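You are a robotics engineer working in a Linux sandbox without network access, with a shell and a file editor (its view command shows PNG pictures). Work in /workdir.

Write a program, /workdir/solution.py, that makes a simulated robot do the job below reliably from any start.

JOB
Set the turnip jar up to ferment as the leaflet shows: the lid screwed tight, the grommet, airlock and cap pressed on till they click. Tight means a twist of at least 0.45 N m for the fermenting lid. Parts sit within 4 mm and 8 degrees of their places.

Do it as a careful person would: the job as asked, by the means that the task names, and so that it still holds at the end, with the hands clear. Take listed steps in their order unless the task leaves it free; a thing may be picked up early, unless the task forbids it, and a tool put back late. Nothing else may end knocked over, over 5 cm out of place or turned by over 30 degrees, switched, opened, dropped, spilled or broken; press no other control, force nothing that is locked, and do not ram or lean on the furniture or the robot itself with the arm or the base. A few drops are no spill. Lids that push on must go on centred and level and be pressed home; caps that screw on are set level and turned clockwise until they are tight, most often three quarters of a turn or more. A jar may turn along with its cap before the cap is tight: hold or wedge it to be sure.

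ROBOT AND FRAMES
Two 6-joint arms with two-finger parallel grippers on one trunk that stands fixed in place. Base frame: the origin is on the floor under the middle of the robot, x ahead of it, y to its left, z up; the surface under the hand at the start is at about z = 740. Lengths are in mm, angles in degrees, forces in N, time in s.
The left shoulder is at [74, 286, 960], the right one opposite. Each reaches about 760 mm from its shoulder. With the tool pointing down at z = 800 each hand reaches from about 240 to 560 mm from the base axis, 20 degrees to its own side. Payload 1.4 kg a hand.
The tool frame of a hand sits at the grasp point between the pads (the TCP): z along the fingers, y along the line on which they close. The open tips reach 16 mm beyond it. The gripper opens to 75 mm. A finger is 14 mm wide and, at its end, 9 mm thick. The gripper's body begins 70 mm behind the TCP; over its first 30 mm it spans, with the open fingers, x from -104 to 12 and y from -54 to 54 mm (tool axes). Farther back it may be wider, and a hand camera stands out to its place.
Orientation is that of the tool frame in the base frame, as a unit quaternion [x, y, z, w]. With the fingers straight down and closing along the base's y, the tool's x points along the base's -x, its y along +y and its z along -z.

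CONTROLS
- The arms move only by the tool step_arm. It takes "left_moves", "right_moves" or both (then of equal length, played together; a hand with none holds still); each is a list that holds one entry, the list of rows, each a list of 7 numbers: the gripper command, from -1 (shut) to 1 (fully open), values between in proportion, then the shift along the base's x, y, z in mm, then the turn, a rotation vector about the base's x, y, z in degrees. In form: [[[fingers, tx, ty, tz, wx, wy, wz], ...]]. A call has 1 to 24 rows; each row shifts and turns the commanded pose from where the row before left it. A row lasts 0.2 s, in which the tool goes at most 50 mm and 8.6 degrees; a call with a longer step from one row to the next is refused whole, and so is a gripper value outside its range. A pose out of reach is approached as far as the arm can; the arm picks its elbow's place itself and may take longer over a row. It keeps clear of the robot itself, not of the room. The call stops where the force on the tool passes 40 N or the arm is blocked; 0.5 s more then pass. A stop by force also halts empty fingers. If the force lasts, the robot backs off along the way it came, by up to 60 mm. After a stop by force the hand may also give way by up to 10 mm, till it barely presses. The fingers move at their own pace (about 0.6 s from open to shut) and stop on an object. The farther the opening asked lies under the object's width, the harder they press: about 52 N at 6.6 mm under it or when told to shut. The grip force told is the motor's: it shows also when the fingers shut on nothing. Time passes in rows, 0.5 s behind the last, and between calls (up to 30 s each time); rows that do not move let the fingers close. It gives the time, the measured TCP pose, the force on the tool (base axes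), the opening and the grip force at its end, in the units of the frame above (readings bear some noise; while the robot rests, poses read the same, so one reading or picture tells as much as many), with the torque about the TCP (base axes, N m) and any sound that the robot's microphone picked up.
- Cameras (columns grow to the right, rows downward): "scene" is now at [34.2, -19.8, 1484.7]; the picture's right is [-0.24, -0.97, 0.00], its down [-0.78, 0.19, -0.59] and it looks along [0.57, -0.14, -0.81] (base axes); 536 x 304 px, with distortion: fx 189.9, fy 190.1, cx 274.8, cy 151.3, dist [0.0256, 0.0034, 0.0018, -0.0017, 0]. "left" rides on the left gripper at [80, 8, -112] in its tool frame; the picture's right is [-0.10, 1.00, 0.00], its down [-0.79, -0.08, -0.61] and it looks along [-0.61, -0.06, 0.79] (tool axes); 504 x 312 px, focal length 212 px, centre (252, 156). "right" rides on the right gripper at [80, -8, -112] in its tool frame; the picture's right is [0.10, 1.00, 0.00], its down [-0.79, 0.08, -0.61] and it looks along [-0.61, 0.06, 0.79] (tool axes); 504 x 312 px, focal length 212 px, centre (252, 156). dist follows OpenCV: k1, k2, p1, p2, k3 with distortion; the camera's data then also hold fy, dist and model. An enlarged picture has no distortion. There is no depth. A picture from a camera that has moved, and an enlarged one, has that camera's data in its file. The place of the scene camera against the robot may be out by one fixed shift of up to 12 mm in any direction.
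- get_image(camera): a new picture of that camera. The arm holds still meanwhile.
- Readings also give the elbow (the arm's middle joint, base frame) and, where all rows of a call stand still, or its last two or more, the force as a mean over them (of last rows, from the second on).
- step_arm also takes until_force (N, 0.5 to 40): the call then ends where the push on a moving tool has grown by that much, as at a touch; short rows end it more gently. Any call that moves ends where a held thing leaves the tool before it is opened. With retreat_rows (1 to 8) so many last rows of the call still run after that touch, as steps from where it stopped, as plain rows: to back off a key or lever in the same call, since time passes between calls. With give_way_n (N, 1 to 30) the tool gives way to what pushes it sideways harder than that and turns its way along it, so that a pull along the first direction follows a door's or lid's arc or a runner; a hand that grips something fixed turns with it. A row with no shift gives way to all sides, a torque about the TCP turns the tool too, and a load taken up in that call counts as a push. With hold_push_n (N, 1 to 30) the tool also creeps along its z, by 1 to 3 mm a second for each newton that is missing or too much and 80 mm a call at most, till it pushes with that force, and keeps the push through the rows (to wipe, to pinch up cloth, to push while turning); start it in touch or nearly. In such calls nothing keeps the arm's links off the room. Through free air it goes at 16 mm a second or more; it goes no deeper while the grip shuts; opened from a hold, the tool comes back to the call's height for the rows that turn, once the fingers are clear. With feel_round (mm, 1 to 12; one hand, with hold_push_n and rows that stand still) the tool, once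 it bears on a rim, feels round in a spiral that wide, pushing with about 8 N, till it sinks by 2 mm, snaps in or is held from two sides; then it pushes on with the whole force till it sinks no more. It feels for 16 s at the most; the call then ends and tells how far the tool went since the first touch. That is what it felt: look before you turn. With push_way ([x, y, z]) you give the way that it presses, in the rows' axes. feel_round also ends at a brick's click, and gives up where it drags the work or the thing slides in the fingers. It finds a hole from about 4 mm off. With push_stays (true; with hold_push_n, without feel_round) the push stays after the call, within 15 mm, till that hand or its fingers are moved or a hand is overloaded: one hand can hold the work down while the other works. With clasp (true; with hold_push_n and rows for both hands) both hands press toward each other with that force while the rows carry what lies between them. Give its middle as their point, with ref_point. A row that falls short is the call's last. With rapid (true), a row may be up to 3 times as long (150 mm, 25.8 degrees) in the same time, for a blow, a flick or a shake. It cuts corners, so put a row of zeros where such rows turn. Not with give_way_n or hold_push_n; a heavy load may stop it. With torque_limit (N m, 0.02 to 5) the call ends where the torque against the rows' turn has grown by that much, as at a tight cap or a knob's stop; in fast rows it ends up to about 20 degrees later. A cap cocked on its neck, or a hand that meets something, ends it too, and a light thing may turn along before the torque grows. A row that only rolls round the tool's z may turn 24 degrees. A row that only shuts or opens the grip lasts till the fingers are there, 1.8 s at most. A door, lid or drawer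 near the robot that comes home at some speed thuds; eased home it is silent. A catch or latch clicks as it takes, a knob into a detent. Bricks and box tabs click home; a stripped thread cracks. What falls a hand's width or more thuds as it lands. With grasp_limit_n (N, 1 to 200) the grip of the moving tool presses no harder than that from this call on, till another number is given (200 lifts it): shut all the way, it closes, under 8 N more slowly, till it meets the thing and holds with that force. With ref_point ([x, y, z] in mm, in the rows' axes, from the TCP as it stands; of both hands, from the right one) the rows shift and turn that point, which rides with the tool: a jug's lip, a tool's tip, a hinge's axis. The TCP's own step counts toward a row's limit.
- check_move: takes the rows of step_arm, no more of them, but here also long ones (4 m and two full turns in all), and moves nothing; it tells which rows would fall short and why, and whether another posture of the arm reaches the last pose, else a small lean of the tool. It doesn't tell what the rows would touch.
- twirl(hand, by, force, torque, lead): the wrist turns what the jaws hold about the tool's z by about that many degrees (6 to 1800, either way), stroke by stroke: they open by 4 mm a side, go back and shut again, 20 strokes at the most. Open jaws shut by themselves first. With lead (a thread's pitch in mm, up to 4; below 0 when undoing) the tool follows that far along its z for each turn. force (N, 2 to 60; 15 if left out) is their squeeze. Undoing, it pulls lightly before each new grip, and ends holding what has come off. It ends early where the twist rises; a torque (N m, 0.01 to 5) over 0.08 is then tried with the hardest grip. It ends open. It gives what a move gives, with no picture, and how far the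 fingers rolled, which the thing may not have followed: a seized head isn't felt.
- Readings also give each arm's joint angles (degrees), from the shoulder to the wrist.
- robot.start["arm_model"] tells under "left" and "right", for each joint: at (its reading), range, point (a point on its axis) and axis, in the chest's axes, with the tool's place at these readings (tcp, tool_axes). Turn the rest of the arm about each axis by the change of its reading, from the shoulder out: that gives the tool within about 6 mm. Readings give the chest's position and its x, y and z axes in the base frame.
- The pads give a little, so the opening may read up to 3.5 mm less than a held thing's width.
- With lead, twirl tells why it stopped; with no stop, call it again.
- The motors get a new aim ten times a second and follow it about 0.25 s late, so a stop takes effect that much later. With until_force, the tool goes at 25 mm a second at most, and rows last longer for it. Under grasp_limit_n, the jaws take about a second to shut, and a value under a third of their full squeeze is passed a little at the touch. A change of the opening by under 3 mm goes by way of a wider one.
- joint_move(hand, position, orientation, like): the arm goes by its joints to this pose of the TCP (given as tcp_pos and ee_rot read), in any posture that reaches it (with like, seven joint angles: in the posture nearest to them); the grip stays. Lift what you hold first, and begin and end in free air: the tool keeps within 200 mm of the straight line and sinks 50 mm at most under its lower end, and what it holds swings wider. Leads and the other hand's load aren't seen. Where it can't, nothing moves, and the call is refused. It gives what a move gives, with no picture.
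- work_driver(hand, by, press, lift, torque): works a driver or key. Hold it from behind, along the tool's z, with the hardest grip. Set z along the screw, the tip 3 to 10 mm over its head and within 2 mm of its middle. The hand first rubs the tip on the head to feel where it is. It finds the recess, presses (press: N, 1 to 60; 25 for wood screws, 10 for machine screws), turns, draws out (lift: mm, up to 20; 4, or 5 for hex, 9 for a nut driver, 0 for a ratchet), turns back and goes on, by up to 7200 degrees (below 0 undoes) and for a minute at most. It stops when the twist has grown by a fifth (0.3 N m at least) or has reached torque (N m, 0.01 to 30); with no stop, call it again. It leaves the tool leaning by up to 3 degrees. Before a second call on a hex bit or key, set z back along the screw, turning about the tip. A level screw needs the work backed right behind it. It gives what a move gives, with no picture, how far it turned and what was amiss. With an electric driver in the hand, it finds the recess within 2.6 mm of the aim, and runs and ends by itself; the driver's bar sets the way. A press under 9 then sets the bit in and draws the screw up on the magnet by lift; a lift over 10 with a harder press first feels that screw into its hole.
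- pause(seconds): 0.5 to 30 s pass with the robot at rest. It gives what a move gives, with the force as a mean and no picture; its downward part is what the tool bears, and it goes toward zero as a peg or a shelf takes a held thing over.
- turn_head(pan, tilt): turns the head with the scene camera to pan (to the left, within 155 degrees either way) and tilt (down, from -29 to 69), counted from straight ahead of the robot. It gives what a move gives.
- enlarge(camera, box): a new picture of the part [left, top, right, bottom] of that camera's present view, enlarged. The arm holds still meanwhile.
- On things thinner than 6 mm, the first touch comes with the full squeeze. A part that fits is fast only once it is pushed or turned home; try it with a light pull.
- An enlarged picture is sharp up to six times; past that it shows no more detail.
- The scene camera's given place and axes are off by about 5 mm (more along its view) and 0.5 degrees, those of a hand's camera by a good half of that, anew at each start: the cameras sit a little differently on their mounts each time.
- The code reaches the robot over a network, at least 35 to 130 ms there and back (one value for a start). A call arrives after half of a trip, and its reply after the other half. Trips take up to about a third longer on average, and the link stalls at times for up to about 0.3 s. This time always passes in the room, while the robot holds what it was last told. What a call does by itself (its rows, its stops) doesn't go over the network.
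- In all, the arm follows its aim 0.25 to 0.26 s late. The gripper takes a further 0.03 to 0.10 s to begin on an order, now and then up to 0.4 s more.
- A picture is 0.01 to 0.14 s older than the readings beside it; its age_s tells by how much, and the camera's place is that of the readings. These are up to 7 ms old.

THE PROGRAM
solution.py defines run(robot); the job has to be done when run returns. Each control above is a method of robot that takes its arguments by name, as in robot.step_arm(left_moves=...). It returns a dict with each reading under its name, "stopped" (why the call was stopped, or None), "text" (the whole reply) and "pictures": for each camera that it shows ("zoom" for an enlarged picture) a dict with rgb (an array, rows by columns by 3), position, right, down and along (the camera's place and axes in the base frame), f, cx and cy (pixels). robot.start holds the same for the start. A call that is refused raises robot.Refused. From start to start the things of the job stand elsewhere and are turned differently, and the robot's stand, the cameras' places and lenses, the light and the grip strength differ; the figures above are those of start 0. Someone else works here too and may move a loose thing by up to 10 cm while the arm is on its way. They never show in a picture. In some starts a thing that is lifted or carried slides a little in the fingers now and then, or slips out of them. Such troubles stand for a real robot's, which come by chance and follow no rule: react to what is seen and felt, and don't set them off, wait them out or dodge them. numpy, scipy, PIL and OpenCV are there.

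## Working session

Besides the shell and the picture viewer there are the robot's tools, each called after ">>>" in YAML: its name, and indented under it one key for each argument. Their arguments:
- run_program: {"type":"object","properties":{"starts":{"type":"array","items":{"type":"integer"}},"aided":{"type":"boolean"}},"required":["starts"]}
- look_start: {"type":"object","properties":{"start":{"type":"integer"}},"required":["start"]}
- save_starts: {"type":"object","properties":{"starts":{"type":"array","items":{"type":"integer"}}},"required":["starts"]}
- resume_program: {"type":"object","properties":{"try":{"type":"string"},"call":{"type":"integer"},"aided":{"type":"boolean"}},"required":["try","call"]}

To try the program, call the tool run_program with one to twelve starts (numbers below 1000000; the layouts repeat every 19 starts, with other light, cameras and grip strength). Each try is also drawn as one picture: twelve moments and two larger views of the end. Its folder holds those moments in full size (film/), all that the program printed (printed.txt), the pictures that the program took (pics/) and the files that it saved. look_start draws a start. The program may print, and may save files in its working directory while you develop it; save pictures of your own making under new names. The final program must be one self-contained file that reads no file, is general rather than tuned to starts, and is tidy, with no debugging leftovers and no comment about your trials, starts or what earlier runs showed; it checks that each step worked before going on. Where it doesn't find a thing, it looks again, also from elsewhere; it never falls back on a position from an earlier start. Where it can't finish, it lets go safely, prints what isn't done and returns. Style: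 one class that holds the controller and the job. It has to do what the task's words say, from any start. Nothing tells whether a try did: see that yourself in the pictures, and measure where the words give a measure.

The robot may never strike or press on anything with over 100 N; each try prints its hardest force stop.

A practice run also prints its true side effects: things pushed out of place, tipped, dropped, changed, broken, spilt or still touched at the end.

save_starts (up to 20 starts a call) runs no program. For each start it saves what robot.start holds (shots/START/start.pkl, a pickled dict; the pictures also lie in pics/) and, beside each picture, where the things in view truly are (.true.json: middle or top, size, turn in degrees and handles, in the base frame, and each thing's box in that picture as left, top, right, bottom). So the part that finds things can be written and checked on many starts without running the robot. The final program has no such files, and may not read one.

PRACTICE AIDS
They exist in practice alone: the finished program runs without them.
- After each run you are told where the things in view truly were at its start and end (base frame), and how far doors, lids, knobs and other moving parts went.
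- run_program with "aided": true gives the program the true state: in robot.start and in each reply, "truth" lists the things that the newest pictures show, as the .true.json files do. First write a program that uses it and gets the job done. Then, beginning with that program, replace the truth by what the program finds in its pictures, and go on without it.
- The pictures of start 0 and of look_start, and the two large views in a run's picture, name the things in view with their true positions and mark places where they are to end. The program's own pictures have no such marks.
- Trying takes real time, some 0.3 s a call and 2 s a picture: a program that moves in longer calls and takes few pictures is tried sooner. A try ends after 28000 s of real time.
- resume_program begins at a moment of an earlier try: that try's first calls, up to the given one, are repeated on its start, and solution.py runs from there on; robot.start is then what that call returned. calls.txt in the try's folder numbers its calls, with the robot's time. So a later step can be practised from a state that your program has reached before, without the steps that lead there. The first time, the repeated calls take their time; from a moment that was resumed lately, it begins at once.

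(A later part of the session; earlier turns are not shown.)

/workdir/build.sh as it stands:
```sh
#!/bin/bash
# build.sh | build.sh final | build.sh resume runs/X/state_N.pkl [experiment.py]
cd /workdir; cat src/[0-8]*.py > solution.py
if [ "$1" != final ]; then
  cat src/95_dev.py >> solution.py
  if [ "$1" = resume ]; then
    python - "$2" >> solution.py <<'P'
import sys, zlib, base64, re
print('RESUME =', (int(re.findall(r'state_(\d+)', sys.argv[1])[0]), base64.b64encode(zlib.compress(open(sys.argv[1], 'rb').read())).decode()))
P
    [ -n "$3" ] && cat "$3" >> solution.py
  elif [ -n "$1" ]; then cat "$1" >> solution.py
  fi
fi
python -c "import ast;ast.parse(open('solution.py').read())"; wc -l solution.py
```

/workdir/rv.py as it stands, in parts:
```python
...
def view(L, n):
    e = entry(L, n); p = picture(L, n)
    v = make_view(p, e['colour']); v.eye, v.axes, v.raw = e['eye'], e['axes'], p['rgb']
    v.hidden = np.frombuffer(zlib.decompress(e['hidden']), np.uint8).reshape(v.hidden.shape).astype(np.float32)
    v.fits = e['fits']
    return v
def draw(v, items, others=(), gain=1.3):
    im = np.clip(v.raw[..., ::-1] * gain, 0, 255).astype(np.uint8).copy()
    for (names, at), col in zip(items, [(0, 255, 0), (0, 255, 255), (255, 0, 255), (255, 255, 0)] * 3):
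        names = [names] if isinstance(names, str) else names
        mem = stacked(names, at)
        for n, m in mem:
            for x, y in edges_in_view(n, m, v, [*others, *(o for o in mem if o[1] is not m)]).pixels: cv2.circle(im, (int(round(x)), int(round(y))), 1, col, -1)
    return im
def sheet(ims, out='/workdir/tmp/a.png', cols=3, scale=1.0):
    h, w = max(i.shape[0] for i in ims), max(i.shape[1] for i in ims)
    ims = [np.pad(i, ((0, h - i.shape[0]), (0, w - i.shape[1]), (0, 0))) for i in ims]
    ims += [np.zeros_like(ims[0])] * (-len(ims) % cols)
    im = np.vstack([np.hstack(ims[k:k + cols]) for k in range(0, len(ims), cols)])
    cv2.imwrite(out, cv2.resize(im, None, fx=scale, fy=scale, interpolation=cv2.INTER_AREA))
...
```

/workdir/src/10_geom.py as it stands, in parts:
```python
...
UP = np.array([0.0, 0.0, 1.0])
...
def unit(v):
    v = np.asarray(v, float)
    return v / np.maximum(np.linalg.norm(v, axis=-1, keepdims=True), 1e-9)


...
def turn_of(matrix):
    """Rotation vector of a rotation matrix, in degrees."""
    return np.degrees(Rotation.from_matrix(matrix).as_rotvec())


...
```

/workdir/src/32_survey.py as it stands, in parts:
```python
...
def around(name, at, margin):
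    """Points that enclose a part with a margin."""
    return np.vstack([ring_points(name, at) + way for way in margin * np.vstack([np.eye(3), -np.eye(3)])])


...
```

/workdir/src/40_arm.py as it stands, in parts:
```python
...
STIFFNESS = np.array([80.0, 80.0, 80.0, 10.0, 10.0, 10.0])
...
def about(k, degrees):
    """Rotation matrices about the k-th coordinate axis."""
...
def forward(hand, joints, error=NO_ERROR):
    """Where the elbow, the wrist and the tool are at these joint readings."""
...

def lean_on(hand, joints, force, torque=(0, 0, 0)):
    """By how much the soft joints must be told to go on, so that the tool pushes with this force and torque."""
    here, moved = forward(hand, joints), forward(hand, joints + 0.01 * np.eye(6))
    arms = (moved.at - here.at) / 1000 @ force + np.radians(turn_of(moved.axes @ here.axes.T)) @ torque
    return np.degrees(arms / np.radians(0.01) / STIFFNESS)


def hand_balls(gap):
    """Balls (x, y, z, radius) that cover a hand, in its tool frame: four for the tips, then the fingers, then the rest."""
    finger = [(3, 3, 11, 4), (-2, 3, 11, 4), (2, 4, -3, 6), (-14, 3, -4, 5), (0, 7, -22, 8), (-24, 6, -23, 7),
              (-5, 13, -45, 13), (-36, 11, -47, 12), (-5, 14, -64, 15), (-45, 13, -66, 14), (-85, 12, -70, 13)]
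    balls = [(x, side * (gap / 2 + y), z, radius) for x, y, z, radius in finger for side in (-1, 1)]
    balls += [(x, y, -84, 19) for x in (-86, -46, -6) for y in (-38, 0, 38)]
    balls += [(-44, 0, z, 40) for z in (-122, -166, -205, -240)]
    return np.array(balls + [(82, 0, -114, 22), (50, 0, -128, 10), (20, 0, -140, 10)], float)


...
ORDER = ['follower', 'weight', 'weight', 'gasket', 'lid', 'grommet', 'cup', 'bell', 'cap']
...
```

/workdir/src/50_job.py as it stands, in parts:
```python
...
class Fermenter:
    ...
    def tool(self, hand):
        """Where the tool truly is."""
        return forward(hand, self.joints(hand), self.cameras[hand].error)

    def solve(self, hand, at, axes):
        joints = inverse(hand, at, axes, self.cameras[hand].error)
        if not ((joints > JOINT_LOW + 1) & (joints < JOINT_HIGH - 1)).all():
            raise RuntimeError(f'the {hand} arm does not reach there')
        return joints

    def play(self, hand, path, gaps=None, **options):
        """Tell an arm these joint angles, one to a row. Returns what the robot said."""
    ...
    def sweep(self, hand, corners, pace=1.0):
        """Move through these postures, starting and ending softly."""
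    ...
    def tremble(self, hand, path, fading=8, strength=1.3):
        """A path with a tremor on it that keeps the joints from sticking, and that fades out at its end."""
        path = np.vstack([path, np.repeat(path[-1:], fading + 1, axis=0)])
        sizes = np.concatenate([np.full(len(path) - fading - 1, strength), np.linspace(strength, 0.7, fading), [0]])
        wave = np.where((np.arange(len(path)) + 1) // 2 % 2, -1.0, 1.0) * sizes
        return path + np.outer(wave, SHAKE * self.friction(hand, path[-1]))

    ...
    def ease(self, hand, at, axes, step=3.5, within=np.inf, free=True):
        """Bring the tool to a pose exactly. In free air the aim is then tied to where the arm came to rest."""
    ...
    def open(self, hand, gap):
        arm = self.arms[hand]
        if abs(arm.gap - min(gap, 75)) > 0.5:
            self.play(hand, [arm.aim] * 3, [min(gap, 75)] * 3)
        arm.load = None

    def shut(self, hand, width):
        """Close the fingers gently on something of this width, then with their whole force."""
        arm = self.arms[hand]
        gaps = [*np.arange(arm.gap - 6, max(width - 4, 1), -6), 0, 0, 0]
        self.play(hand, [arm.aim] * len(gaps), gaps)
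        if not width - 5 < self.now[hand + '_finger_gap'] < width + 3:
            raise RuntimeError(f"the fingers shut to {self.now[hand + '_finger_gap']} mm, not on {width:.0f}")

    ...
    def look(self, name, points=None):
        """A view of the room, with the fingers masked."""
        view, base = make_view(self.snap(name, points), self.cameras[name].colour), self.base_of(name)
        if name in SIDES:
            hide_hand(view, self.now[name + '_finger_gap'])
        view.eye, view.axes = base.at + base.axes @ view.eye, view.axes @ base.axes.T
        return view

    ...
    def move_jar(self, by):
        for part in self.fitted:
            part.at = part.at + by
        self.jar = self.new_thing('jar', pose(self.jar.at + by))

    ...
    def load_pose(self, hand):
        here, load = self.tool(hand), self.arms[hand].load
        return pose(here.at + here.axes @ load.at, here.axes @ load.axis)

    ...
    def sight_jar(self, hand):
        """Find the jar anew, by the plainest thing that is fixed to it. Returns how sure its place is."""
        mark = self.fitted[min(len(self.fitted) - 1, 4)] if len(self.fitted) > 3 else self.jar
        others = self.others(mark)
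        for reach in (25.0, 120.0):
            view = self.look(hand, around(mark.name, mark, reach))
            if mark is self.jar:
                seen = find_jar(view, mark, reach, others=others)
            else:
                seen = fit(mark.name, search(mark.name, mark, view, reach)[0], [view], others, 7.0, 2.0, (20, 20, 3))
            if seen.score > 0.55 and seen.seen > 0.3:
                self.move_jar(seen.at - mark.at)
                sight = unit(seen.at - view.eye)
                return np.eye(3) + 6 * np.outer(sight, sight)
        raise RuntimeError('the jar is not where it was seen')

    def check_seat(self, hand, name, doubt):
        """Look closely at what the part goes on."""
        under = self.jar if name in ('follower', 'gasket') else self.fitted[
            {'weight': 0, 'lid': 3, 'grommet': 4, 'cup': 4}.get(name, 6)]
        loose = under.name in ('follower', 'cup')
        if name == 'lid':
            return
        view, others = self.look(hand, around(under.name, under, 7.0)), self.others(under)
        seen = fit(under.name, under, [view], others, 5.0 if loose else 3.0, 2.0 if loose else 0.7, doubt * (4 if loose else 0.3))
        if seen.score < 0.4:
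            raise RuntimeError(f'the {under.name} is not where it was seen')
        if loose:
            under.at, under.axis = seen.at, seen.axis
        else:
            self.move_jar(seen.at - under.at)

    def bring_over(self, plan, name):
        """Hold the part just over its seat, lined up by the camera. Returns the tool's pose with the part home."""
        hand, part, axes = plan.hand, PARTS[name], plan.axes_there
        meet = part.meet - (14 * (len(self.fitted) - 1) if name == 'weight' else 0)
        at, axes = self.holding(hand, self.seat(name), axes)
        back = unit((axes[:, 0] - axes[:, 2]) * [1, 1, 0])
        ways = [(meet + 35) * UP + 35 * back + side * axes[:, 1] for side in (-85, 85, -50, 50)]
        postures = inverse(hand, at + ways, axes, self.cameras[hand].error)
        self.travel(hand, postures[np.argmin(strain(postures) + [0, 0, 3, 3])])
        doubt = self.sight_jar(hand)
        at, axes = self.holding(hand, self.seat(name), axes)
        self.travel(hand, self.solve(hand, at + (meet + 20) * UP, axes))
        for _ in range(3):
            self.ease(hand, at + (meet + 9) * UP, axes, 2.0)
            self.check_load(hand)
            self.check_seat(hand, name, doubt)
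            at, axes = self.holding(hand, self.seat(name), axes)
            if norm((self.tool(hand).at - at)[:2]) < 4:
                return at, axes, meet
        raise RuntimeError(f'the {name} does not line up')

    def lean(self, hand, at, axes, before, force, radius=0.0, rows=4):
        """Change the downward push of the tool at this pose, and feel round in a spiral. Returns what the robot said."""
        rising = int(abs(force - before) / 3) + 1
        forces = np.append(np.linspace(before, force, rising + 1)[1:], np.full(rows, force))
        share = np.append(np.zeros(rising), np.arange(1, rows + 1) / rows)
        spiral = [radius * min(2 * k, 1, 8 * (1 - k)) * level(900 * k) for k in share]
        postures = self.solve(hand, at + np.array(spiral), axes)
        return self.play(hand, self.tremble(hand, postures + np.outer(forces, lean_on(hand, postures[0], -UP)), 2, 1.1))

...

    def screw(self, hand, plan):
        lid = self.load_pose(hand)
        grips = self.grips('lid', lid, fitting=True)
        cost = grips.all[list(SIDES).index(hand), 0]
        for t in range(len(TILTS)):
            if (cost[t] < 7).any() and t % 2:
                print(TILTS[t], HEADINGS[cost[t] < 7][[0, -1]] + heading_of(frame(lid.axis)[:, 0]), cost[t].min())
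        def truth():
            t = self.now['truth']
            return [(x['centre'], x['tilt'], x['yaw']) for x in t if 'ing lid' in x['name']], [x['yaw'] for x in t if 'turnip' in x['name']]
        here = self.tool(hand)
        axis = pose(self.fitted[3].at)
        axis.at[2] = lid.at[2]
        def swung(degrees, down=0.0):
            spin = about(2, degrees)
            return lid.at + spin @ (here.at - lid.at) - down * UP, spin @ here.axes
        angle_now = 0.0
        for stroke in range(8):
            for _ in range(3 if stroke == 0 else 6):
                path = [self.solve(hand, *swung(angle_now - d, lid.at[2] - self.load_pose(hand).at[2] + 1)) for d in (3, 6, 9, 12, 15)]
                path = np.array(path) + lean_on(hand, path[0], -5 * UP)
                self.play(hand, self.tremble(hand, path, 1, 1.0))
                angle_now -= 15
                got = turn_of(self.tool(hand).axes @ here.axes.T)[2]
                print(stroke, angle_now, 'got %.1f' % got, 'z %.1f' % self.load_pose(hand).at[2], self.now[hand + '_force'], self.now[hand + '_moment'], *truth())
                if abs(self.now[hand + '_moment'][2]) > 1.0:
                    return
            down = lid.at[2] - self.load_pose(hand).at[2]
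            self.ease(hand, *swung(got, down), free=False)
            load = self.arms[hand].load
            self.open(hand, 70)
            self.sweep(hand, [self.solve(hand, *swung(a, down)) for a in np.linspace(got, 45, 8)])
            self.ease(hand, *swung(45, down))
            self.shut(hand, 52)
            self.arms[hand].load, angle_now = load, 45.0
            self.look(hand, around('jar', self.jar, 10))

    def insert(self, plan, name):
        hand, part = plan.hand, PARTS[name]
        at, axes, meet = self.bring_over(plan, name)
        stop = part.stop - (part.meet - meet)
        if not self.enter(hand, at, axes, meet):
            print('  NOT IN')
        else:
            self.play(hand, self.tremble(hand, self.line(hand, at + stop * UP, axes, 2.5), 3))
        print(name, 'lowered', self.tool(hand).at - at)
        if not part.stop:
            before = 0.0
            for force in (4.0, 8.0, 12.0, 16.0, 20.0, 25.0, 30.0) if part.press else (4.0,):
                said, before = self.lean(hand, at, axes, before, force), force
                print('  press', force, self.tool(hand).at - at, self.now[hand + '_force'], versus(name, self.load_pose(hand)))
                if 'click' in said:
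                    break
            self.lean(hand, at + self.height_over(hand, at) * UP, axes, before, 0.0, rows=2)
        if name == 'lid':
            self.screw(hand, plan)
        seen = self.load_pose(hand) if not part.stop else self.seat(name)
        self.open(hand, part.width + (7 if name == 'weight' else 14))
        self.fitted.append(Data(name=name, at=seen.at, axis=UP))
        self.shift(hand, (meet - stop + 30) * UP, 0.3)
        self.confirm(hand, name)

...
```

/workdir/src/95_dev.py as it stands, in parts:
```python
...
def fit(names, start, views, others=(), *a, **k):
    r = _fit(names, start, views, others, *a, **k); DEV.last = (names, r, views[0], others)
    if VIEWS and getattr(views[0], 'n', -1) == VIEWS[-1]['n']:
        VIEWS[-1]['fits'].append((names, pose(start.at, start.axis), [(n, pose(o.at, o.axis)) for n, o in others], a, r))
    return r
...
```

```bash
cd /workdir && cat runs/017_start6/printed.txt | cut -c1-150
```

```text
[191 318s] --- step 4 lid cpu0
[200 322s] survey ['lid', 'gro', 'cup', 'bel_T162', 'cap'] jar [409.4   6.7 818.1] 98.0 sc0.57
[202 328s] inspect lid sc0.76 seen1.00 [ 566.4 -148.3  766.4] T0.4 err [-0.6 -2.3  0.4] trueT0 yaw-5.0
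[202 328s] pick lid right [10.1  0. ] 30.0 hd10->40 cost-1.5 
[206 336s] inspect lid sc0.72 seen1.00 [ 566.  -150.   766.8] T0.6 err [-1.  -4.   0.8] trueT0 yaw-5.0
[211 346s] load sc0.81 seen0.85 gap 51.1 [ 6.   0.6 18.3] phi30.0 [ 557.8 -153.5  787.7] T2.5 err [-0.2 -4.5  1.7] trueT2 yaw-6.0
[213 352s] sight sc0.92 seen0.67 gasket [411.4   7.3 895. ] T1.6 err [-0.6 -2.7  1. ] trueT2 yaw-113.0
[216 358s] load sc0.76 seen0.85 gap 51.1 [ 5.5  0.8 18.6] phi30.0 [411.1   5.5 925.6] T0.8 err [ 0.1 -3.5  2.6] trueT1 yaw24.0
[216 358s] seat sc0.76 seen0.85 lid [411.1   5.5 925.6] T0.8 err [ 0.1 -3.5  2.6] trueT1 yaw24.0
  touch [-1.5 -0.3  9.3] 18.0
lid lowered [-2.6  1.5  2.1]
  press 4.0 [-2.2  0.9  1.4] [-0.1, -1.1, 2.0] [409.1   8.4 902.4] T0.7 err [-1.9 -2.6  1.4] trueT0 yaw24.0
-75.0 [-70. 150.] 6.0642388797417075
-65.0 [-80. 160.] 5.62971586811099
-55.0 [-80. 160.] 5.389428608222823
-45.0 [-80. 160.] 5.171966715330574
-35.0 [-80. 160.] 5.005877059329427
-25.0 [-80. 160.] 4.96208836766389
-15.0 [-80. 160.] 4.554469914475118
-5.0 [-80. -80.] 4.462044478531876
15.0 [-10.  90.] 0.7261847099742422
25.0 [-30. 110.] 0.04170081337807602
35.0 [-30. 110.] 0.04165595810965579
45.0 [-30. 110.] 0.3616633977854099
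55.0 [-30. 110.] 1.001739885913722
65.0 [-30. 110.] 1.9618975418420186
75.0 [-30. 110.] 3.242137269038956
85.0 [-20. 100.] 4.004163882726298
0 -15.0 got -13.2 z 902.0 [1.4, 0.7, 2.9] [-0.27, 0.21, 0.14] [([411.0, 11.0, 901.0], 0, 11.0)] [-81.0]
0 -30.0 got -28.8 z 901.8 [-2.0, -3.6, 2.2] [0.17, -0.1, 0.13] [([410.0, 11.0, 901.0], 0, -4.0)] [-84.0]
0 -45.0 got -43.7 z 901.9 [-2.1, -4.8, 0.6] [-0.03, 0.02, 0.12] [([410.0, 11.0, 901.0], 0, -19.0)] [-84.0]
1 30.0 got 31.1 z 907.6 [1.7, 1.0, 7.2] [-0.09, 0.09, 0.13] [([410.0, 11.0, 900.0], 0, -27.0)] [-84.0]
1 15.0 got 16.3 z 907.3 [3.7, 2.0, 4.9] [-0.05, 0.08, 0.13] [([410.0, 11.0, 900.0], 0, -42.0)] [-84.0]
1 0.0 got 1.6 z 907.0 [2.8, 2.1, 6.0] [-0.04, 0.01, 0.13] [([410.0, 11.0, 900.0], 0, -57.0)] [-84.0]
1 -15.0 got -13.5 z 906.6 [1.9, -0.9, 3.5] [-0.14, 0.16, 0.11] [([410.0, 11.0, 900.0], 0, -72.0)] [-84.0]
1 -30.0 got -28.5 z 906.5 [1.4, 0.0, 4.7] [-0.32, 0.14, 0.13] [([410.0, 11.0, 900.0], 0, -87.0)] [-84.0]
1 -45.0 got -43.6 z 906.3 [-0.3, -1.4, 4.1] [-0.34, 0.18, 0.14] [([410.0, 11.0, 900.0], 0, -102.0)] [-85.0]
2 30.0 got 31.2 z 903.8 [2.1, 2.0, 6.3] [-0.11, 0.05, 0.14] [([409.0, 11.0, 900.0], 0, -107.0)] [-84.0]
2 15.0 got 16.8 z 903.3 [1.2, 0.9, 5.6] [-0.2, -0.07, 0.14] [([409.0, 11.0, 899.0], 0, -121.0)] [-84.0]
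2 0.0 got 1.9 z 902.9 [-1.1, 0.0, 4.6] [0.1, -0.23, 0.13] [([409.0, 11.0, 899.0], 0, -136.0)] [-84.0]
2 -15.0 got -13.4 z 902.7 [-0.8, -0.8, 4.1] [-0.13, 0.08, 0.14] [([409.0, 11.0, 899.0], 0, -151.0)] [-84.0]
2 -30.0 got -28.2 z 902.4 [-0.3, -1.0, 4.1] [-0.35, 0.03, 0.17] [([409.0, 11.0, 899.0], 0, -166.0)] [-84.0]
2 -45.0 got -43.1 z 902.1 [-0.3, -1.0, 4.8] [-0.35, 0.19, 0.12] [([410.0, 11.0, 899.0], 0, 179.0)] [-84.0]
3 30.0 got 31.2 z 902.7 [0.8, -0.1, 4.5] [-0.05, 0.08, 0.14] [([410.0, 11.0, 899.0], 0, 175.0)] [-84.0]
3 15.0 got 16.6 z 902.2 [2.8, 1.6, 6.5] [-0.2, 0.01, 0.18] [([410.0, 11.0, 899.0], 0, 161.0)] [-84.0]
3 0.0 got 1.5 z 901.8 [2.5, 2.2, 6.9] [0.01, -0.1, 0.17] [([410.0, 11.0, 898.0], 0, 145.0)] [-84.0]
3 -15.0 got -13.4 z 901.7 [-0.1, 0.0, 5.2] [-0.19, 0.03, 0.21] [([410.0, 11.0, 898.0], 0, 130.0)] [-84.0]
3 -30.0 got -28.3 z 901.2 [0.1, 1.4, 3.6] [-0.42, 0.09, 0.16] [([410.0, 11.0, 898.0], 0, 115.0)] [-84.0]
3 -45.0 got -43.4 z 901.1 [-0.6, -1.2, 4.2] [-0.38, 0.22, 0.18] [([410.0, 11.0, 898.0], 0, 100.0)] [-84.0]
4 30.0 got 31.8 z 899.4 [3.2, 1.1, 7.9] [0.14, -0.4, 0.15] [([410.0, 12.0, 898.0], 0, 98.0)] [-84.0]
4 15.0 got 16.6 z 899.1 [3.0, 1.9, 6.3] [-0.28, 0.01, 0.16] [([410.0, 12.0, 898.0], 0, 83.0)] [-84.0]
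4 0.0 got 1.8 z 898.7 [-0.8, -0.3, 4.5] [0.17, -0.43, 0.17] [([410.0, 12.0, 898.0], 0, 68.0)] [-84.0]
4 -15.0 got -13.1 z 898.3 [-1.0, -1.1, 3.5] [-0.31, 0.23, 0.15] [([409.0, 12.0, 897.0], 0, 53.0)] [-85.0]
4 -30.0 got -28.6 z 898.1 [0.8, 0.7, 5.5] [-0.13, -0.11, 0.16] [([410.0, 12.0, 897.0], 0, 38.0)] [-85.0]
4 -45.0 got -43.2 z 897.8 [0.1, -0.7, 4.2] [-0.29, 0.15, 0.11] [([410.0, 12.0, 897.0], 0, 23.0)] [-85.0]
5 30.0 got 32.0 z 898.3 [-1.6, -1.1, 7.9] [0.24, -0.32, 0.18] [([410.0, 12.0, 897.0], 0, 24.0)] [-85.0]
5 15.0 got 16.9 z 898.0 [0.7, 1.5, 8.2] [0.16, -0.35, 0.13] [([409.0, 12.0, 897.0], 0, 9.0)] [-85.0]
5 0.0 got 2.0 z 897.7 [0.7, 0.5, 6.4] [0.08, -0.34, 0.17] [([409.0, 14.0, 897.0], 0, -6.0)] [-88.0]
5 -15.0 got -13.0 z 897.7 [-1.3, 0.3, 5.6] [-0.2, 0.03, 0.13] [([409.0, 15.0, 897.0], 0, -21.0)] [-89.0]
5 -30.0 got -27.9 z 897.4 [1.4, 0.8, 5.4] [-0.27, 0.06, 0.16] [([411.0, 14.0, 897.0], 0, -36.0)] [-99.0]
5 -45.0 got -43.2 z 897.4 [-0.7, -2.5, 3.2] [-0.31, 0.19, 0.15] [([412.0, 12.0, 896.0], 0, -51.0)] [-109.0]
6 30.0 got 31.7 z 897.8 [3.6, 2.5, 6.2] [-0.14, -0.17, 0.2] [([411.0, 18.0, 897.0], 0, -54.0)] [-115.0]
6 15.0 got 17.1 z 897.5 [1.5, 1.8, 6.8] [-0.06, -0.24, 0.2] [([411.0, 18.0, 896.0], 0, -69.0)] [-116.0]
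6 0.0 got 2.3 z 897.4 [1.8, 1.9, 4.5] [0.01, -0.22, 0.24] [([411.0, 18.0, 896.0], 0, -84.0)] [-116.0]
6 -15.0 got -13.2 z 897.0 [2.4, 1.3, 6.1] [-0.25, 0.09, 0.22] [([415.0, 15.0, 896.0], 0, -99.0)] [-123.0]
6 -30.0 got -28.1 z 896.7 [2.5, 1.5, 5.4] [-0.41, 0.13, 0.23] [([417.0, 13.0, 896.0], 0, -114.0)] [-133.0]
6 -45.0 got -43.8 z 896.5 [-0.4, -1.0, 4.8] [-0.42, 0.12, 0.2] [([419.0, 9.0, 896.0], 0, -130.0)] [-147.0]
7 30.0 got 31.7 z 898.0 [2.6, 1.1, 7.4] [-0.15, -0.04, 0.24] [([418.0, 12.0, 896.0], 0, -140.0)] [-149.0]
7 15.0 got 16.9 z 897.8 [2.4, 0.2, 7.2] [-0.01, -0.14, 0.29] [([418.0, 11.0, 896.0], 0, -154.0)] [-150.0]
7 0.0 got 2.0 z 897.2 [0.7, 0.0, 5.6] [-0.21, -0.05, 0.26] [([418.0, 11.0, 896.0], 0, -169.0)] [-150.0]
7 -15.0 got -12.9 z 897.0 [1.4, -0.2, 4.1] [-0.18, -0.2, 0.29] [([418.0, 11.0, 896.0], 0, 176.0)] [-154.0]
7 -30.0 got -28.3 z 897.0 [2.2, -0.3, 5.3] [-0.24, -0.01, 0.3] [([419.0, 9.0, 895.0], 0, 161.0)] [-165.0]
7 -45.0 got -43.4 z 896.8 [0.8, 0.4, 6.1] [-0.4, 0.14, 0.18] [([420.0, 7.0, 895.0], 0, 146.0)] [-177.0]
  confirm lid sc0.76 seen0.96 [415.9   6.1 897.7] T1.1 err [-2.1 -1.9  2.7] trueT0 yaw146.0 over jar [  3.7  -0.6 152.3]
[317 580s] --- step 5 grommet cpu6
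[326 584s] survey ['gro', 'cup', 'bel_T162', 'cap'] jar [412.2   6.7 820.4] 98.0 sc0.49
[329 591s] inspect grommet sc0.59 seen0.97 [ 428.3 -121.4  759.2] T23.7 err [-18.7  -2.4  -1.8] trueT87 yaw-102.0
[329 591s] pick grommet right [7.8 0. ] 35.0 hd40->40 cost0.8 
[333 600s] inspect grommet sc0.14 seen0.99 None
[333 600s] RAISE pick the grommet has moved sc0.14 seen0.99
Traceback (most recent call last):
  File "solution.py", line 1757, in run
    globals().get('experiment', Fermenter.work)(DEV.bot)
    ~~~~~~~~~~~~~~~~~~~~~~~~~~~~~~~~~~~~~~~~~~~^^^^^^^^^
  File "solution.py", line 1676, in work
    self.step()
    ~~~~~~~~~^^
  File "solution.py", line 1704, in new
    r = old(self, *a, **k)
  File "solution.py", line 1665, in step
    plan = self.fetch(name)
  File "solution.py", line 1444, in fetch
    self.pick(thing, plan)
    ~~~~~~~~~^^^^^^^^^^^^^
  File "solution.py", line 1704, in new
    r = old(self, *a, **k)
  File "solution.py", line 1462, in pick
    raise RuntimeError(f'the {name} has moved')
RuntimeError: the grommet has moved

[333 600s] END cpu11
```

```bash
cd /workdir
python - <<'E'
p='src/40_arm.py'; s=open(p).read()
old=s[s.index("def lean_on"):s.index("def hand_balls")]
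new='''def lean_on(hand, joints, error, point, force, torque=(0, 0, 0)):
    """By how much the soft joints must be told to go on, so that a point of the tool pushes and twists so."""
    here, moved = forward(hand, joints, error), forward(hand, joints + 0.01 * np.eye(6), error)
    shifts = moved.at + moved.axes @ point - here.at - here.axes @ point
    work = shifts / 1000 @ force + np.radians(turn_of(moved.axes @ here.axes.T)) @ torque
    return np.degrees(work / np.radians(0.01) / STIFFNESS)


'''
s=s.replace(old,new); open(p,'w').write(s)
p='src/50_job.py'; s=open(p).read()
s=s.replace("""        return self.play(hand, self.tremble(hand, postures + np.outer(forces, lean_on(hand, postures[0], -UP)), 2, 1.1))""",
"""        more = lean_on(hand, postures[0], self.cameras[hand].error, self.arms[hand].load.at, -UP)
        return self.play(hand, self.tremble(hand, postures + np.outer(forces, more), 2, 1.1))""")
old=s[s.index("    def screw(self"):s.index("    def insert(self")]
new='''    def screw(self, hand, plan):
        lid, here, error = self.load_pose(hand), self.tool(hand), self.cameras[hand].error
        load = self.arms[hand].load
        def truth():
            t = self.now['truth']
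            return [(x['centre'], x['tilt'], x['yaw']) for x in t if 'ing lid' in x['name']], [x['yaw'] for x in t if 'turnip' in x['name']]
        def swung(degrees, down=0.0):
            spin = about(2, degrees)
            return lid.at + spin @ (here.at - lid.at) - down * UP, spin @ here.axes
        def go(angles, forces, down):
            path = [self.solve(hand, *swung(a, down)) for a in angles]
            path = [q + lean_on(hand, q, error, load.at, -f * UP) for q, f in zip(path, forces)]
            self.play(hand, self.tremble(hand, np.array(path), 1, 1.0))
            got = turn_of(self.tool(hand).axes @ here.axes.T)[2]
            print(stroke, angles[-1], 'got %.1f' % got, self.load_pose(hand).at - lid.at, self.now[hand + '_force'], self.now[hand + '_moment'][2], *truth())
            return got
        start, down = 0.0, 0.0
        for stroke in range(10):
            force = 8.0 if stroke < 5 else 30.0
            go([start] * 8, np.linspace(0, force, 8), down)
            for a in np.arange(start, -45, -(100 if stroke < 5 else 20)):
                angles = np.arange(a, max(a - (100 if stroke < 5 else 20), -50) - 0.1, -5.0)[1:]
                got = go(angles, [force] * len(angles), down)
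                if abs(self.now[hand + '_moment'][2]) > 0.9:
                    break
            tight = abs(self.now[hand + '_moment'][2]) > 0.9
            go([got] * 8, np.linspace(force, 0, 8), down)
            if tight:
                return
            down += 3 * (start + 50) / 360
            self.open(hand, 70)
            self.sweep(hand, [self.solve(hand, *swung(a, down)) for a in np.linspace(got, 50, 8)])
            self.ease(hand, *swung(50, down))
            self.shut(hand, 52)
            self.arms[hand].load, start = load, 50.0

'''
s=s.replace(old,new)
open(p,'w').write(s)
E
cat > tmp/e3.py <<'E'
def experiment(self):
    self.fitted = [Data(name=n, at=self.jar.at - 500 * UP, axis=UP) for n in ORDER[:3]]
    self.things = [t for t in self.things if t.name not in ('follower', 'weight')]
    self.work()
E
./build.sh resume runs/016_start6/state_045.pkl tmp/e3.py
```

```text
1768 solution.py
```

>>> resume_program:
  try: "016_start6"
  call: 45
  aided: true

```text
start 6: the program ran to its end; ended at 109 s after 29 calls; force stops 0; side effects: pj seal is still touched; picture: runs/018_start6/film.png
truly, at the start (base frame, mm): turnip jar middle [407.0, 32.0, 815.0], turned -81.0 degrees; pickle follower middle [366.0, 247.0, 772.0], turned -155.0 degrees; stoneware weight middle [507.0, 360.0, 755.0], turned -103.0 degrees; stoneware weight middle [309.0, 343.0, 747.0], turned 90.0 degrees; jar gasket middle [548.0, 224.0, 761.0], turned -88.0 degrees; airlock bell middle [319.0, -250.0, 757.0], turned 129.0 degrees; fermenting lid middle [567.0, -146.0, 766.0], turned -5.0 degrees; lid grommet middle [381.0, -104.0, 758.0], turned -91.0 degrees; airlock cup middle [607.0, -283.0, 782.0], turned -83.0 degrees; airlock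 cap middle [448.0, -335.0, 752.0], turned -151.0 degrees; white fermenting board middle [491.0, 277.0, 748.0], turned -88.0 degrees; grey fermenting board middle [482.0, -197.0, 754.0], turned -87.0 degrees
truly, at the end (base frame, mm): turnip jar middle [407.0, 32.0, 815.0], turned -81.0 degrees; pickle follower middle [366.0, 247.0, 772.0], turned -155.0 degrees; stoneware weight middle [507.0, 360.0, 755.0], turned -103.0 degrees; stoneware weight middle [309.0, 343.0, 747.0], turned 90.0 degrees; jar gasket middle [413.0, 5.0, 909.0], turned -111.0 degrees; airlock bell middle [319.0, -250.0, 757.0], turned 129.0 degrees; fermenting lid middle [567.0, -146.0, 766.0], turned -5.0 degrees; lid grommet middle [381.0, -104.0, 758.0], turned -91.0 degrees; airlock cup middle [607.0, -283.0, 782.0], turned -83.0 degrees; airlock cap middle [448.0, -335.0, 752.0], turned -151.0 degrees; grey fermenting board middle [482.0, -197.0, 754.0], turned -87.0 degrees; white fermenting board middle [491.0, 277.0, 748.0], turned -88.0 degrees; fermenting leaflet middle [770.0, -30.0, 873.0], turned -82.0 degrees
[47 67s] --- step 3 gasket cpu0
[56 68s] survey ['gas', 'lid', 'gro', 'cup', 'bel_T162', 'cap'] jar [408.3   9.3 815. ] 98.0 sc0.54
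[58 78s] inspect gasket sc0.89 seen1.00 [545.5 221.6 759.5] T1.0 err [-2.5 -2.4 -1.5] trueT0 yaw-88.0
[58 78s] pick gasket left [ 2.6 40. ] 25.0 hd-10->-40 cost-0.8 
[62 85s] inspect gasket sc0.88 seen0.91 [543.8 221.2 760.4] T0.7 err [-4.2 -2.8 -0.6] trueT0 yaw-88.0
[67 96s] load sc0.88 seen0.81 gap 9.6 [  1.2 -40.4  14.5] phi25.4 [540.2 220.1 784.1] T2.8 err [-3.8 -3.9  1.1] trueT4 yaw-80.0
[70 102s] sight sc0.83 seen0.73 jar [409.5   3.4 817.9] T0.6 err [-0.9 -7.3  2.9] trueT0 yaw-81.0
[73 109s] load sc0.88 seen0.80 gap 9.6 [  1.2 -40.2  14.6] phi25.4 [412.7   0.4 910.9] T0.5 err [-0.3 -4.6  1.9] trueT0 yaw-111.0
[74 109s] RAISE check_seat the jar is not where it was seen sc0.28 seen0.59
ent', Fermenter.work)(DEV.bot)
    ~~~~~~~~~~~~~~~~~~~~~~~~~~~~~~~~~~~~~~~~~~~^^^^^^^^^
  File "solution.py", line 1768, in experiment
    self.work()
    ~~~~~~~~~^^
  File "solution.py", line 1677, in work
    self.step()
    ~~~~~~~~~^^
  File "solution.py", line 1705, in new
    r = old(self, *a, **k)
  File "solution.py", line 1670, in step
    self.insert(plan, name)
    ~~~~~~~~~~~^^^^^^^^^^^^
  File "solution.py", line 1622, in insert
    at, axes, meet = self.bring_over(plan, name)
                     ~~~~~~~~~~~~~~~^^^^^^^^^^^^
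  File "solution.py", line 1552, in bring_over
    self.check_seat(hand, name, doubt)
    ~~~~~~~~~~~~~~~^^^^^^^^^^^^^^^^^^^
  File "solution.py", line 1705, in new
    r = old(self, *a, **k)
  File "solution.py", line 1531, in check_seat
    raise RuntimeError(f'the {under.name} is not where it was seen')
RuntimeError: the jar is not where it was seen

[74 109s] END cpu9
```

```bash
cd /workdir && cat runs/018_start6/printed.txt | cut -c1-140 | grep -v -e inspect -e ' load ' -e survey
```

```text
[47 67s] --- step 3 gasket cpu0
[58 78s] pick gasket left [ 2.6 40. ] 25.0 hd-10->-40 cost-0.8 
[70 102s] sight sc0.83 seen0.73 jar [409.5   3.4 817.9] T0.6 err [-0.9 -7.3  2.9] trueT0 yaw-81.0
[74 109s] RAISE check_seat the jar is not where it was seen sc0.28 seen0.59
ent', Fermenter.work)(DEV.bot)
    ~~~~~~~~~~~~~~~~~~~~~~~~~~~~~~~~~~~~~~~~~~~^^^^^^^^^
  File "solution.py", line 1768, in experiment
    self.work()
    ~~~~~~~~~^^
  File "solution.py", line 1677, in work
    self.step()
    ~~~~~~~~~^^
  File "solution.py", line 1705, in new
    r = old(self, *a, **k)
  File "solution.py", line 1670, in step
    self.insert(plan, name)
    ~~~~~~~~~~~^^^^^^^^^^^^
  File "solution.py", line 1622, in insert
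    at, axes, meet = self.bring_over(plan, name)
                     ~~~~~~~~~~~~~~~^^^^^^^^^^^^
  File "solution.py", line 1552, in bring_over
    self.check_seat(hand, name, doubt)
    ~~~~~~~~~~~~~~~^^^^^^^^^^^^^^^^^^^
  File "solution.py", line 1705, in new
    r = old(self, *a, **k)
  File "solution.py", line 1531, in check_seat
    raise RuntimeError(f'the {under.name} is not where it was seen')
RuntimeError: the jar is not where it was seen

[74 109s] END cpu9
```

```bash
cd /workdir && python - <<'E'
from rv import *
ims=[]
for run,ns in (('018',(70,74)),('016',(66,70,174,178))):
    L=load(run)
    for n in ns:
        v=view(L,n); names,start,others,a,r=v.fits[-1]
        s=fit('jar',start,[v],others,5.0,0.7,(4,4,1.5)); s=fit('jar',s,[v],others,2.0,0.7,(4,4,1.5))
        print(run,n,r.at,'%.2f'%r.score,s.at,'%.2f'%s.score)
        ims.append(draw(v,[('jar',s)],others,1.2))
sheet(ims)
E
```

```text
018 70 [409.5   3.4 817.9] 0.83 [409.5   3.4 817.9] 0.82
018 74 [410.5   3.1 815.9] 0.28 [410.3   7.2 816.3] 0.83
016 66 [408.3   4.7 813.9] 0.86 [408.3   4.7 813.9] 0.86
016 70 [408.    4.9 815.6] 0.61 [408.2   4.4 816.4] 0.69
016 174 [408.9   5.6 818.1] 0.82 [408.9   5.6 818.1] 0.82
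016 178 [409.4   6.7 818.1] 0.54 [409.2   7.8 818.3] 0.77
```

View /workdir/tmp/a.png

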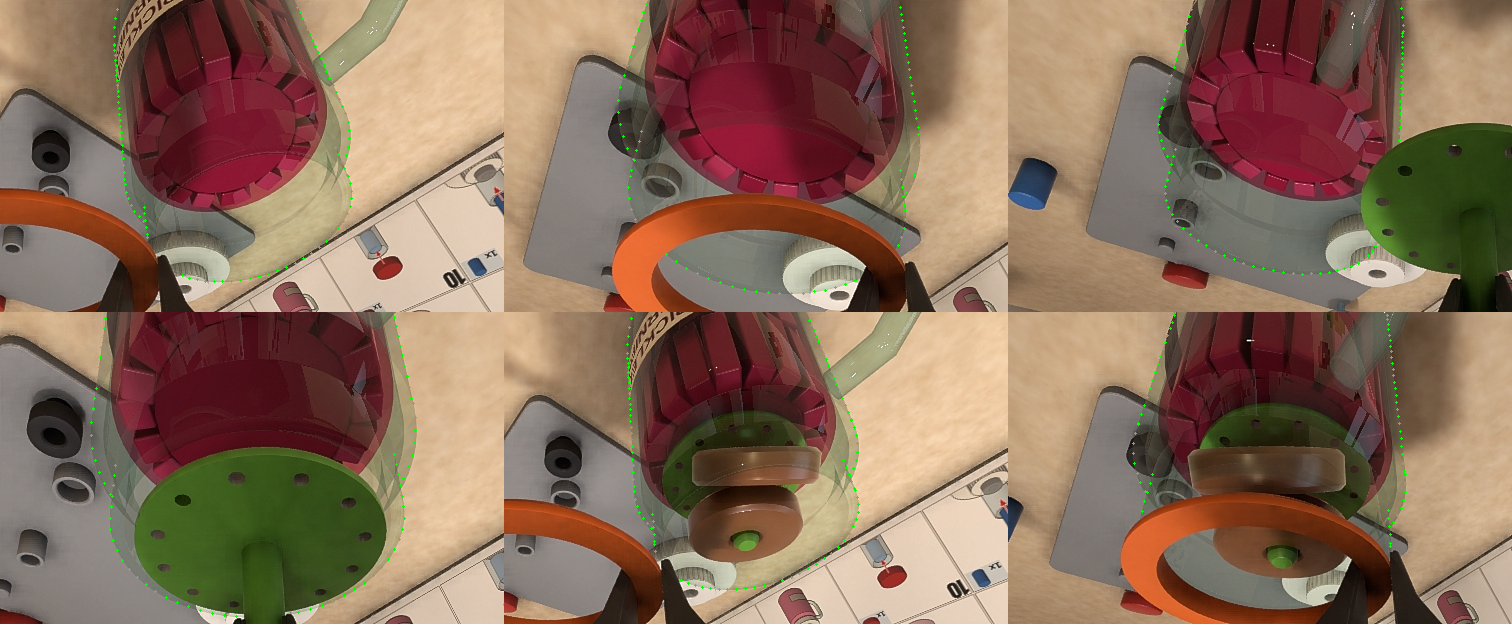

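```bash
cd /workdir && python - <<'E'
p='src/50_job.py'; s=open(p).read()
s=s.replace('''"""Find the jar anew, by the plainest thing that is fixed to it. Returns how sure its place is."""''','''"""Find the jar anew, by the plainest thing that is fixed to it."""''')
s=s.replace('''                sight = unit(seen.at - view.eye)
                return np.eye(3) + 6 * np.outer(sight, sight)
''','''                return
''')
old=s[s.index("    def check_seat(self"):s.index("    def bring_over(self")]
new='''    def check_seat(self, hand, name):
        """Look closely at what the part goes on."""
        under = self.jar if name in ('follower', 'gasket', 'lid') else self.fitted[
            {'weight': 0, 'grommet': 4, 'cup': 4}.get(name, 6)]
        loose = under.name in ('follower', 'cup')
        view, others, seen = self.look(hand, around(under.name, under, 7.0)), self.others(under), under
        for slack in (5.0, 2.0):
            seen = fit(under.name, seen, [view], others, slack, 2.0 if loose else 0.7, (3.0, 3.0, 1.0))
        if seen.score < 0.4:
            raise RuntimeError(f'the {under.name} is not where it was seen')
        if loose:
            under.at, under.axis = seen.at, seen.axis
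        else:
            self.move_jar(seen.at - under.at)

'''
s=s.replace(old,new).replace("doubt = self.sight_jar(hand)","self.sight_jar(hand)").replace("self.check_seat(hand, name, doubt)","self.check_seat(hand, name)")
open(p,'w').write(s)
E
./build.sh resume runs/016_start6/state_045.pkl tmp/e3.py
```

```text
1766 solution.py
```

>>> resume_program:
  try: "016_start6"
  call: 45
  aided: true

```text
start 6: the program ran to its end; ended at 404 s after 154 calls; force stops 0; side effects: pj lid is still touched; picture: runs/019_start6/film.png
truly, at the start (base frame, mm): turnip jar middle [407.0, 32.0, 815.0], turned -81.0 degrees; pickle follower middle [366.0, 247.0, 772.0], turned -155.0 degrees; stoneware weight middle [507.0, 360.0, 755.0], turned -103.0 degrees; stoneware weight middle [309.0, 343.0, 747.0], turned 90.0 degrees; jar gasket middle [548.0, 224.0, 761.0], turned -88.0 degrees; airlock bell middle [319.0, -250.0, 757.0], turned 129.0 degrees; fermenting lid middle [567.0, -146.0, 766.0], turned -5.0 degrees; lid grommet middle [381.0, -104.0, 758.0], turned -91.0 degrees; airlock cup middle [607.0, -283.0, 782.0], turned -83.0 degrees; airlock cap middle [448.0, -335.0, 752.0], turned -151.0 degrees; white fermenting board middle [491.0, 277.0, 748.0], turned -88.0 degrees; grey fermenting board middle [482.0, -197.0, 754.0], turned -87.0 degrees
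truly, at the end (base frame, mm): turnip jar middle [393.0, 1.0, 815.0], turned 42.0 degrees; pickle follower middle [366.0, 247.0, 772.0], turned -155.0 degrees; stoneware weight middle [507.0, 360.0, 755.0], turned -103.0 degrees; stoneware weight middle [309.0, 343.0, 747.0], turned 90.0 degrees; jar gasket middle [409.0, 15.0, 888.0], turned 7.0 degrees; airlock bell middle [319.0, -250.0, 757.0], turned 129.0 degrees; fermenting lid middle [408.0, 15.0, 895.0], turned -40.0 degrees; lid grommet middle [381.0, -104.0, 758.0], turned -91.0 degrees; airlock cap middle [448.0, -335.0, 752.0], turned -151.0 degrees; grey fermenting board middle [482.0, -197.0, 754.0], turned -87.0 degrees; white fermenting board middle [491.0, 277.0, 748.0], turned -88.0 degrees; fermenting leaflet middle [770.0, -30.0, 873.0], turned -82.0 degrees
.3] [0.9, -0.2, 28.3] 0.55 [([404.0, 14.0, 895.0], 0, 126.0)] [-153.0]
7 -50.0 got -46.0 [ -3.9  -0.9 -17.9] [1.6, 0.4, 27.7] 0.45 [([409.0, 17.0, 895.0], 0, 106.0)] [-173.0]
7 -45.963781965972856 got -45.1 [ 1.2  2.5 -7.2] [2.1, 4.8, 1.7] 0.01 [([407.0, 17.0, 895.0], 0, 107.0)] [-172.0]
8 50.0 got 50.4 [ -6.   -6.2 -16.9] [-0.6, -0.3, 29.2] 0.01 [([408.0, 17.0, 895.0], 0, 108.0)] [-171.0]
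8 30.0 got 33.9 [ -8.7  -4.4 -17.7] [2.8, 0.2, 29.5] 0.69 [([408.0, 18.0, 895.0], 0, 92.0)] [173.0]
8 10.0 got 14.6 [ -7.6  -3.8 -18.4] [0.1, 0.1, 28.8] 0.61 [([410.0, 18.0, 895.0], 0, 73.0)] [154.0]
8 -10.0 got -6.1 [ -5.7  -4.1 -18.5] [-0.8, -1.7, 27.8] 0.48 [([412.0, 17.0, 895.0], 0, 52.0)] [134.0]
8 -30.0 got -25.9 [ -4.1  -0.8 -18.1] [2.6, 3.2, 27.8] 0.6 [([415.0, 18.0, 895.0], 0, 33.0)] [114.0]
8 -50.0 got -46.2 [ -1.1  -0.9 -18. ] [3.8, 0.9, 28.1] 0.5 [([419.0, 15.0, 895.0], 0, 12.0)] [94.0]
8 -46.19197084270953 got -46.0 [ 5.2  0.9 -7.2] [-0.4, 0.5, 0.2] 0.03 [([418.0, 14.0, 895.0], 0, 13.0)] [95.0]
9 50.0 got 49.8 [  1.4  -5.7 -16.6] [-0.6, -1.3, 28.7] 0.03 [([417.0, 15.0, 895.0], 0, 15.0)] [97.0]
9 30.0 got 32.4 [ -5.3  -8.9 -17.7] [4.6, 0.7, 30.4] 0.54 [([412.0, 11.0, 895.0], 0, -2.0)] [80.0]
9 10.0 got 13.8 [-10.3  -6.8 -18.1] [2.4, 0.2, 31.1] 0.58 [([407.0, 14.0, 895.0], 0, -20.0)] [62.0]
[199 404s] STOPPED stopped in row 6 (right hand): the arm was blocked; the commanded pose is now the measured one
[199 404s] RAISE step the right arm stopped: stopped in row 6 (right hand): the arm was blocked; the commanded pose is now the measured one sc0.81 seen0.24
on.py", line 1766, in experiment
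    self.work()
    ~~~~~~~~~^^
  File "solution.py", line 1675, in work
    self.step()
    ~~~~~~~~~^^
  File "solution.py", line 1703, in new
    r = old(self, *a, **k)
  File "solution.py", line 1668, in step
    self.insert(plan, name)
    ~~~~~~~~~~~^^^^^^^^^^^^
  File "solution.py", line 1636, in insert
    self.screw(hand, plan)
    ~~~~~~~~~~^^^^^^^^^^^^
  File "solution.py", line 1604, in screw
    got = go(angles, [force] * len(angles), down)
  File "solution.py", line 1594, in go
    self.play(hand, self.tremble(hand, np.array(path), 1, 1.0))
    ~~~~~~~~~^^^^^^^^^^^^^^^^^^^^^^^^^^^^^^^^^^^^^^^^^^^^^^^^^^
  File "solution.py", line 942, in play
    raise RuntimeError(f"the {hand} arm stopped: {reply['stopped']}")
RuntimeError: the right arm stopped: stopped in row 6 (right hand): the arm was blocked; the commanded pose is now the measured one

[199 404s] END cpu12
```

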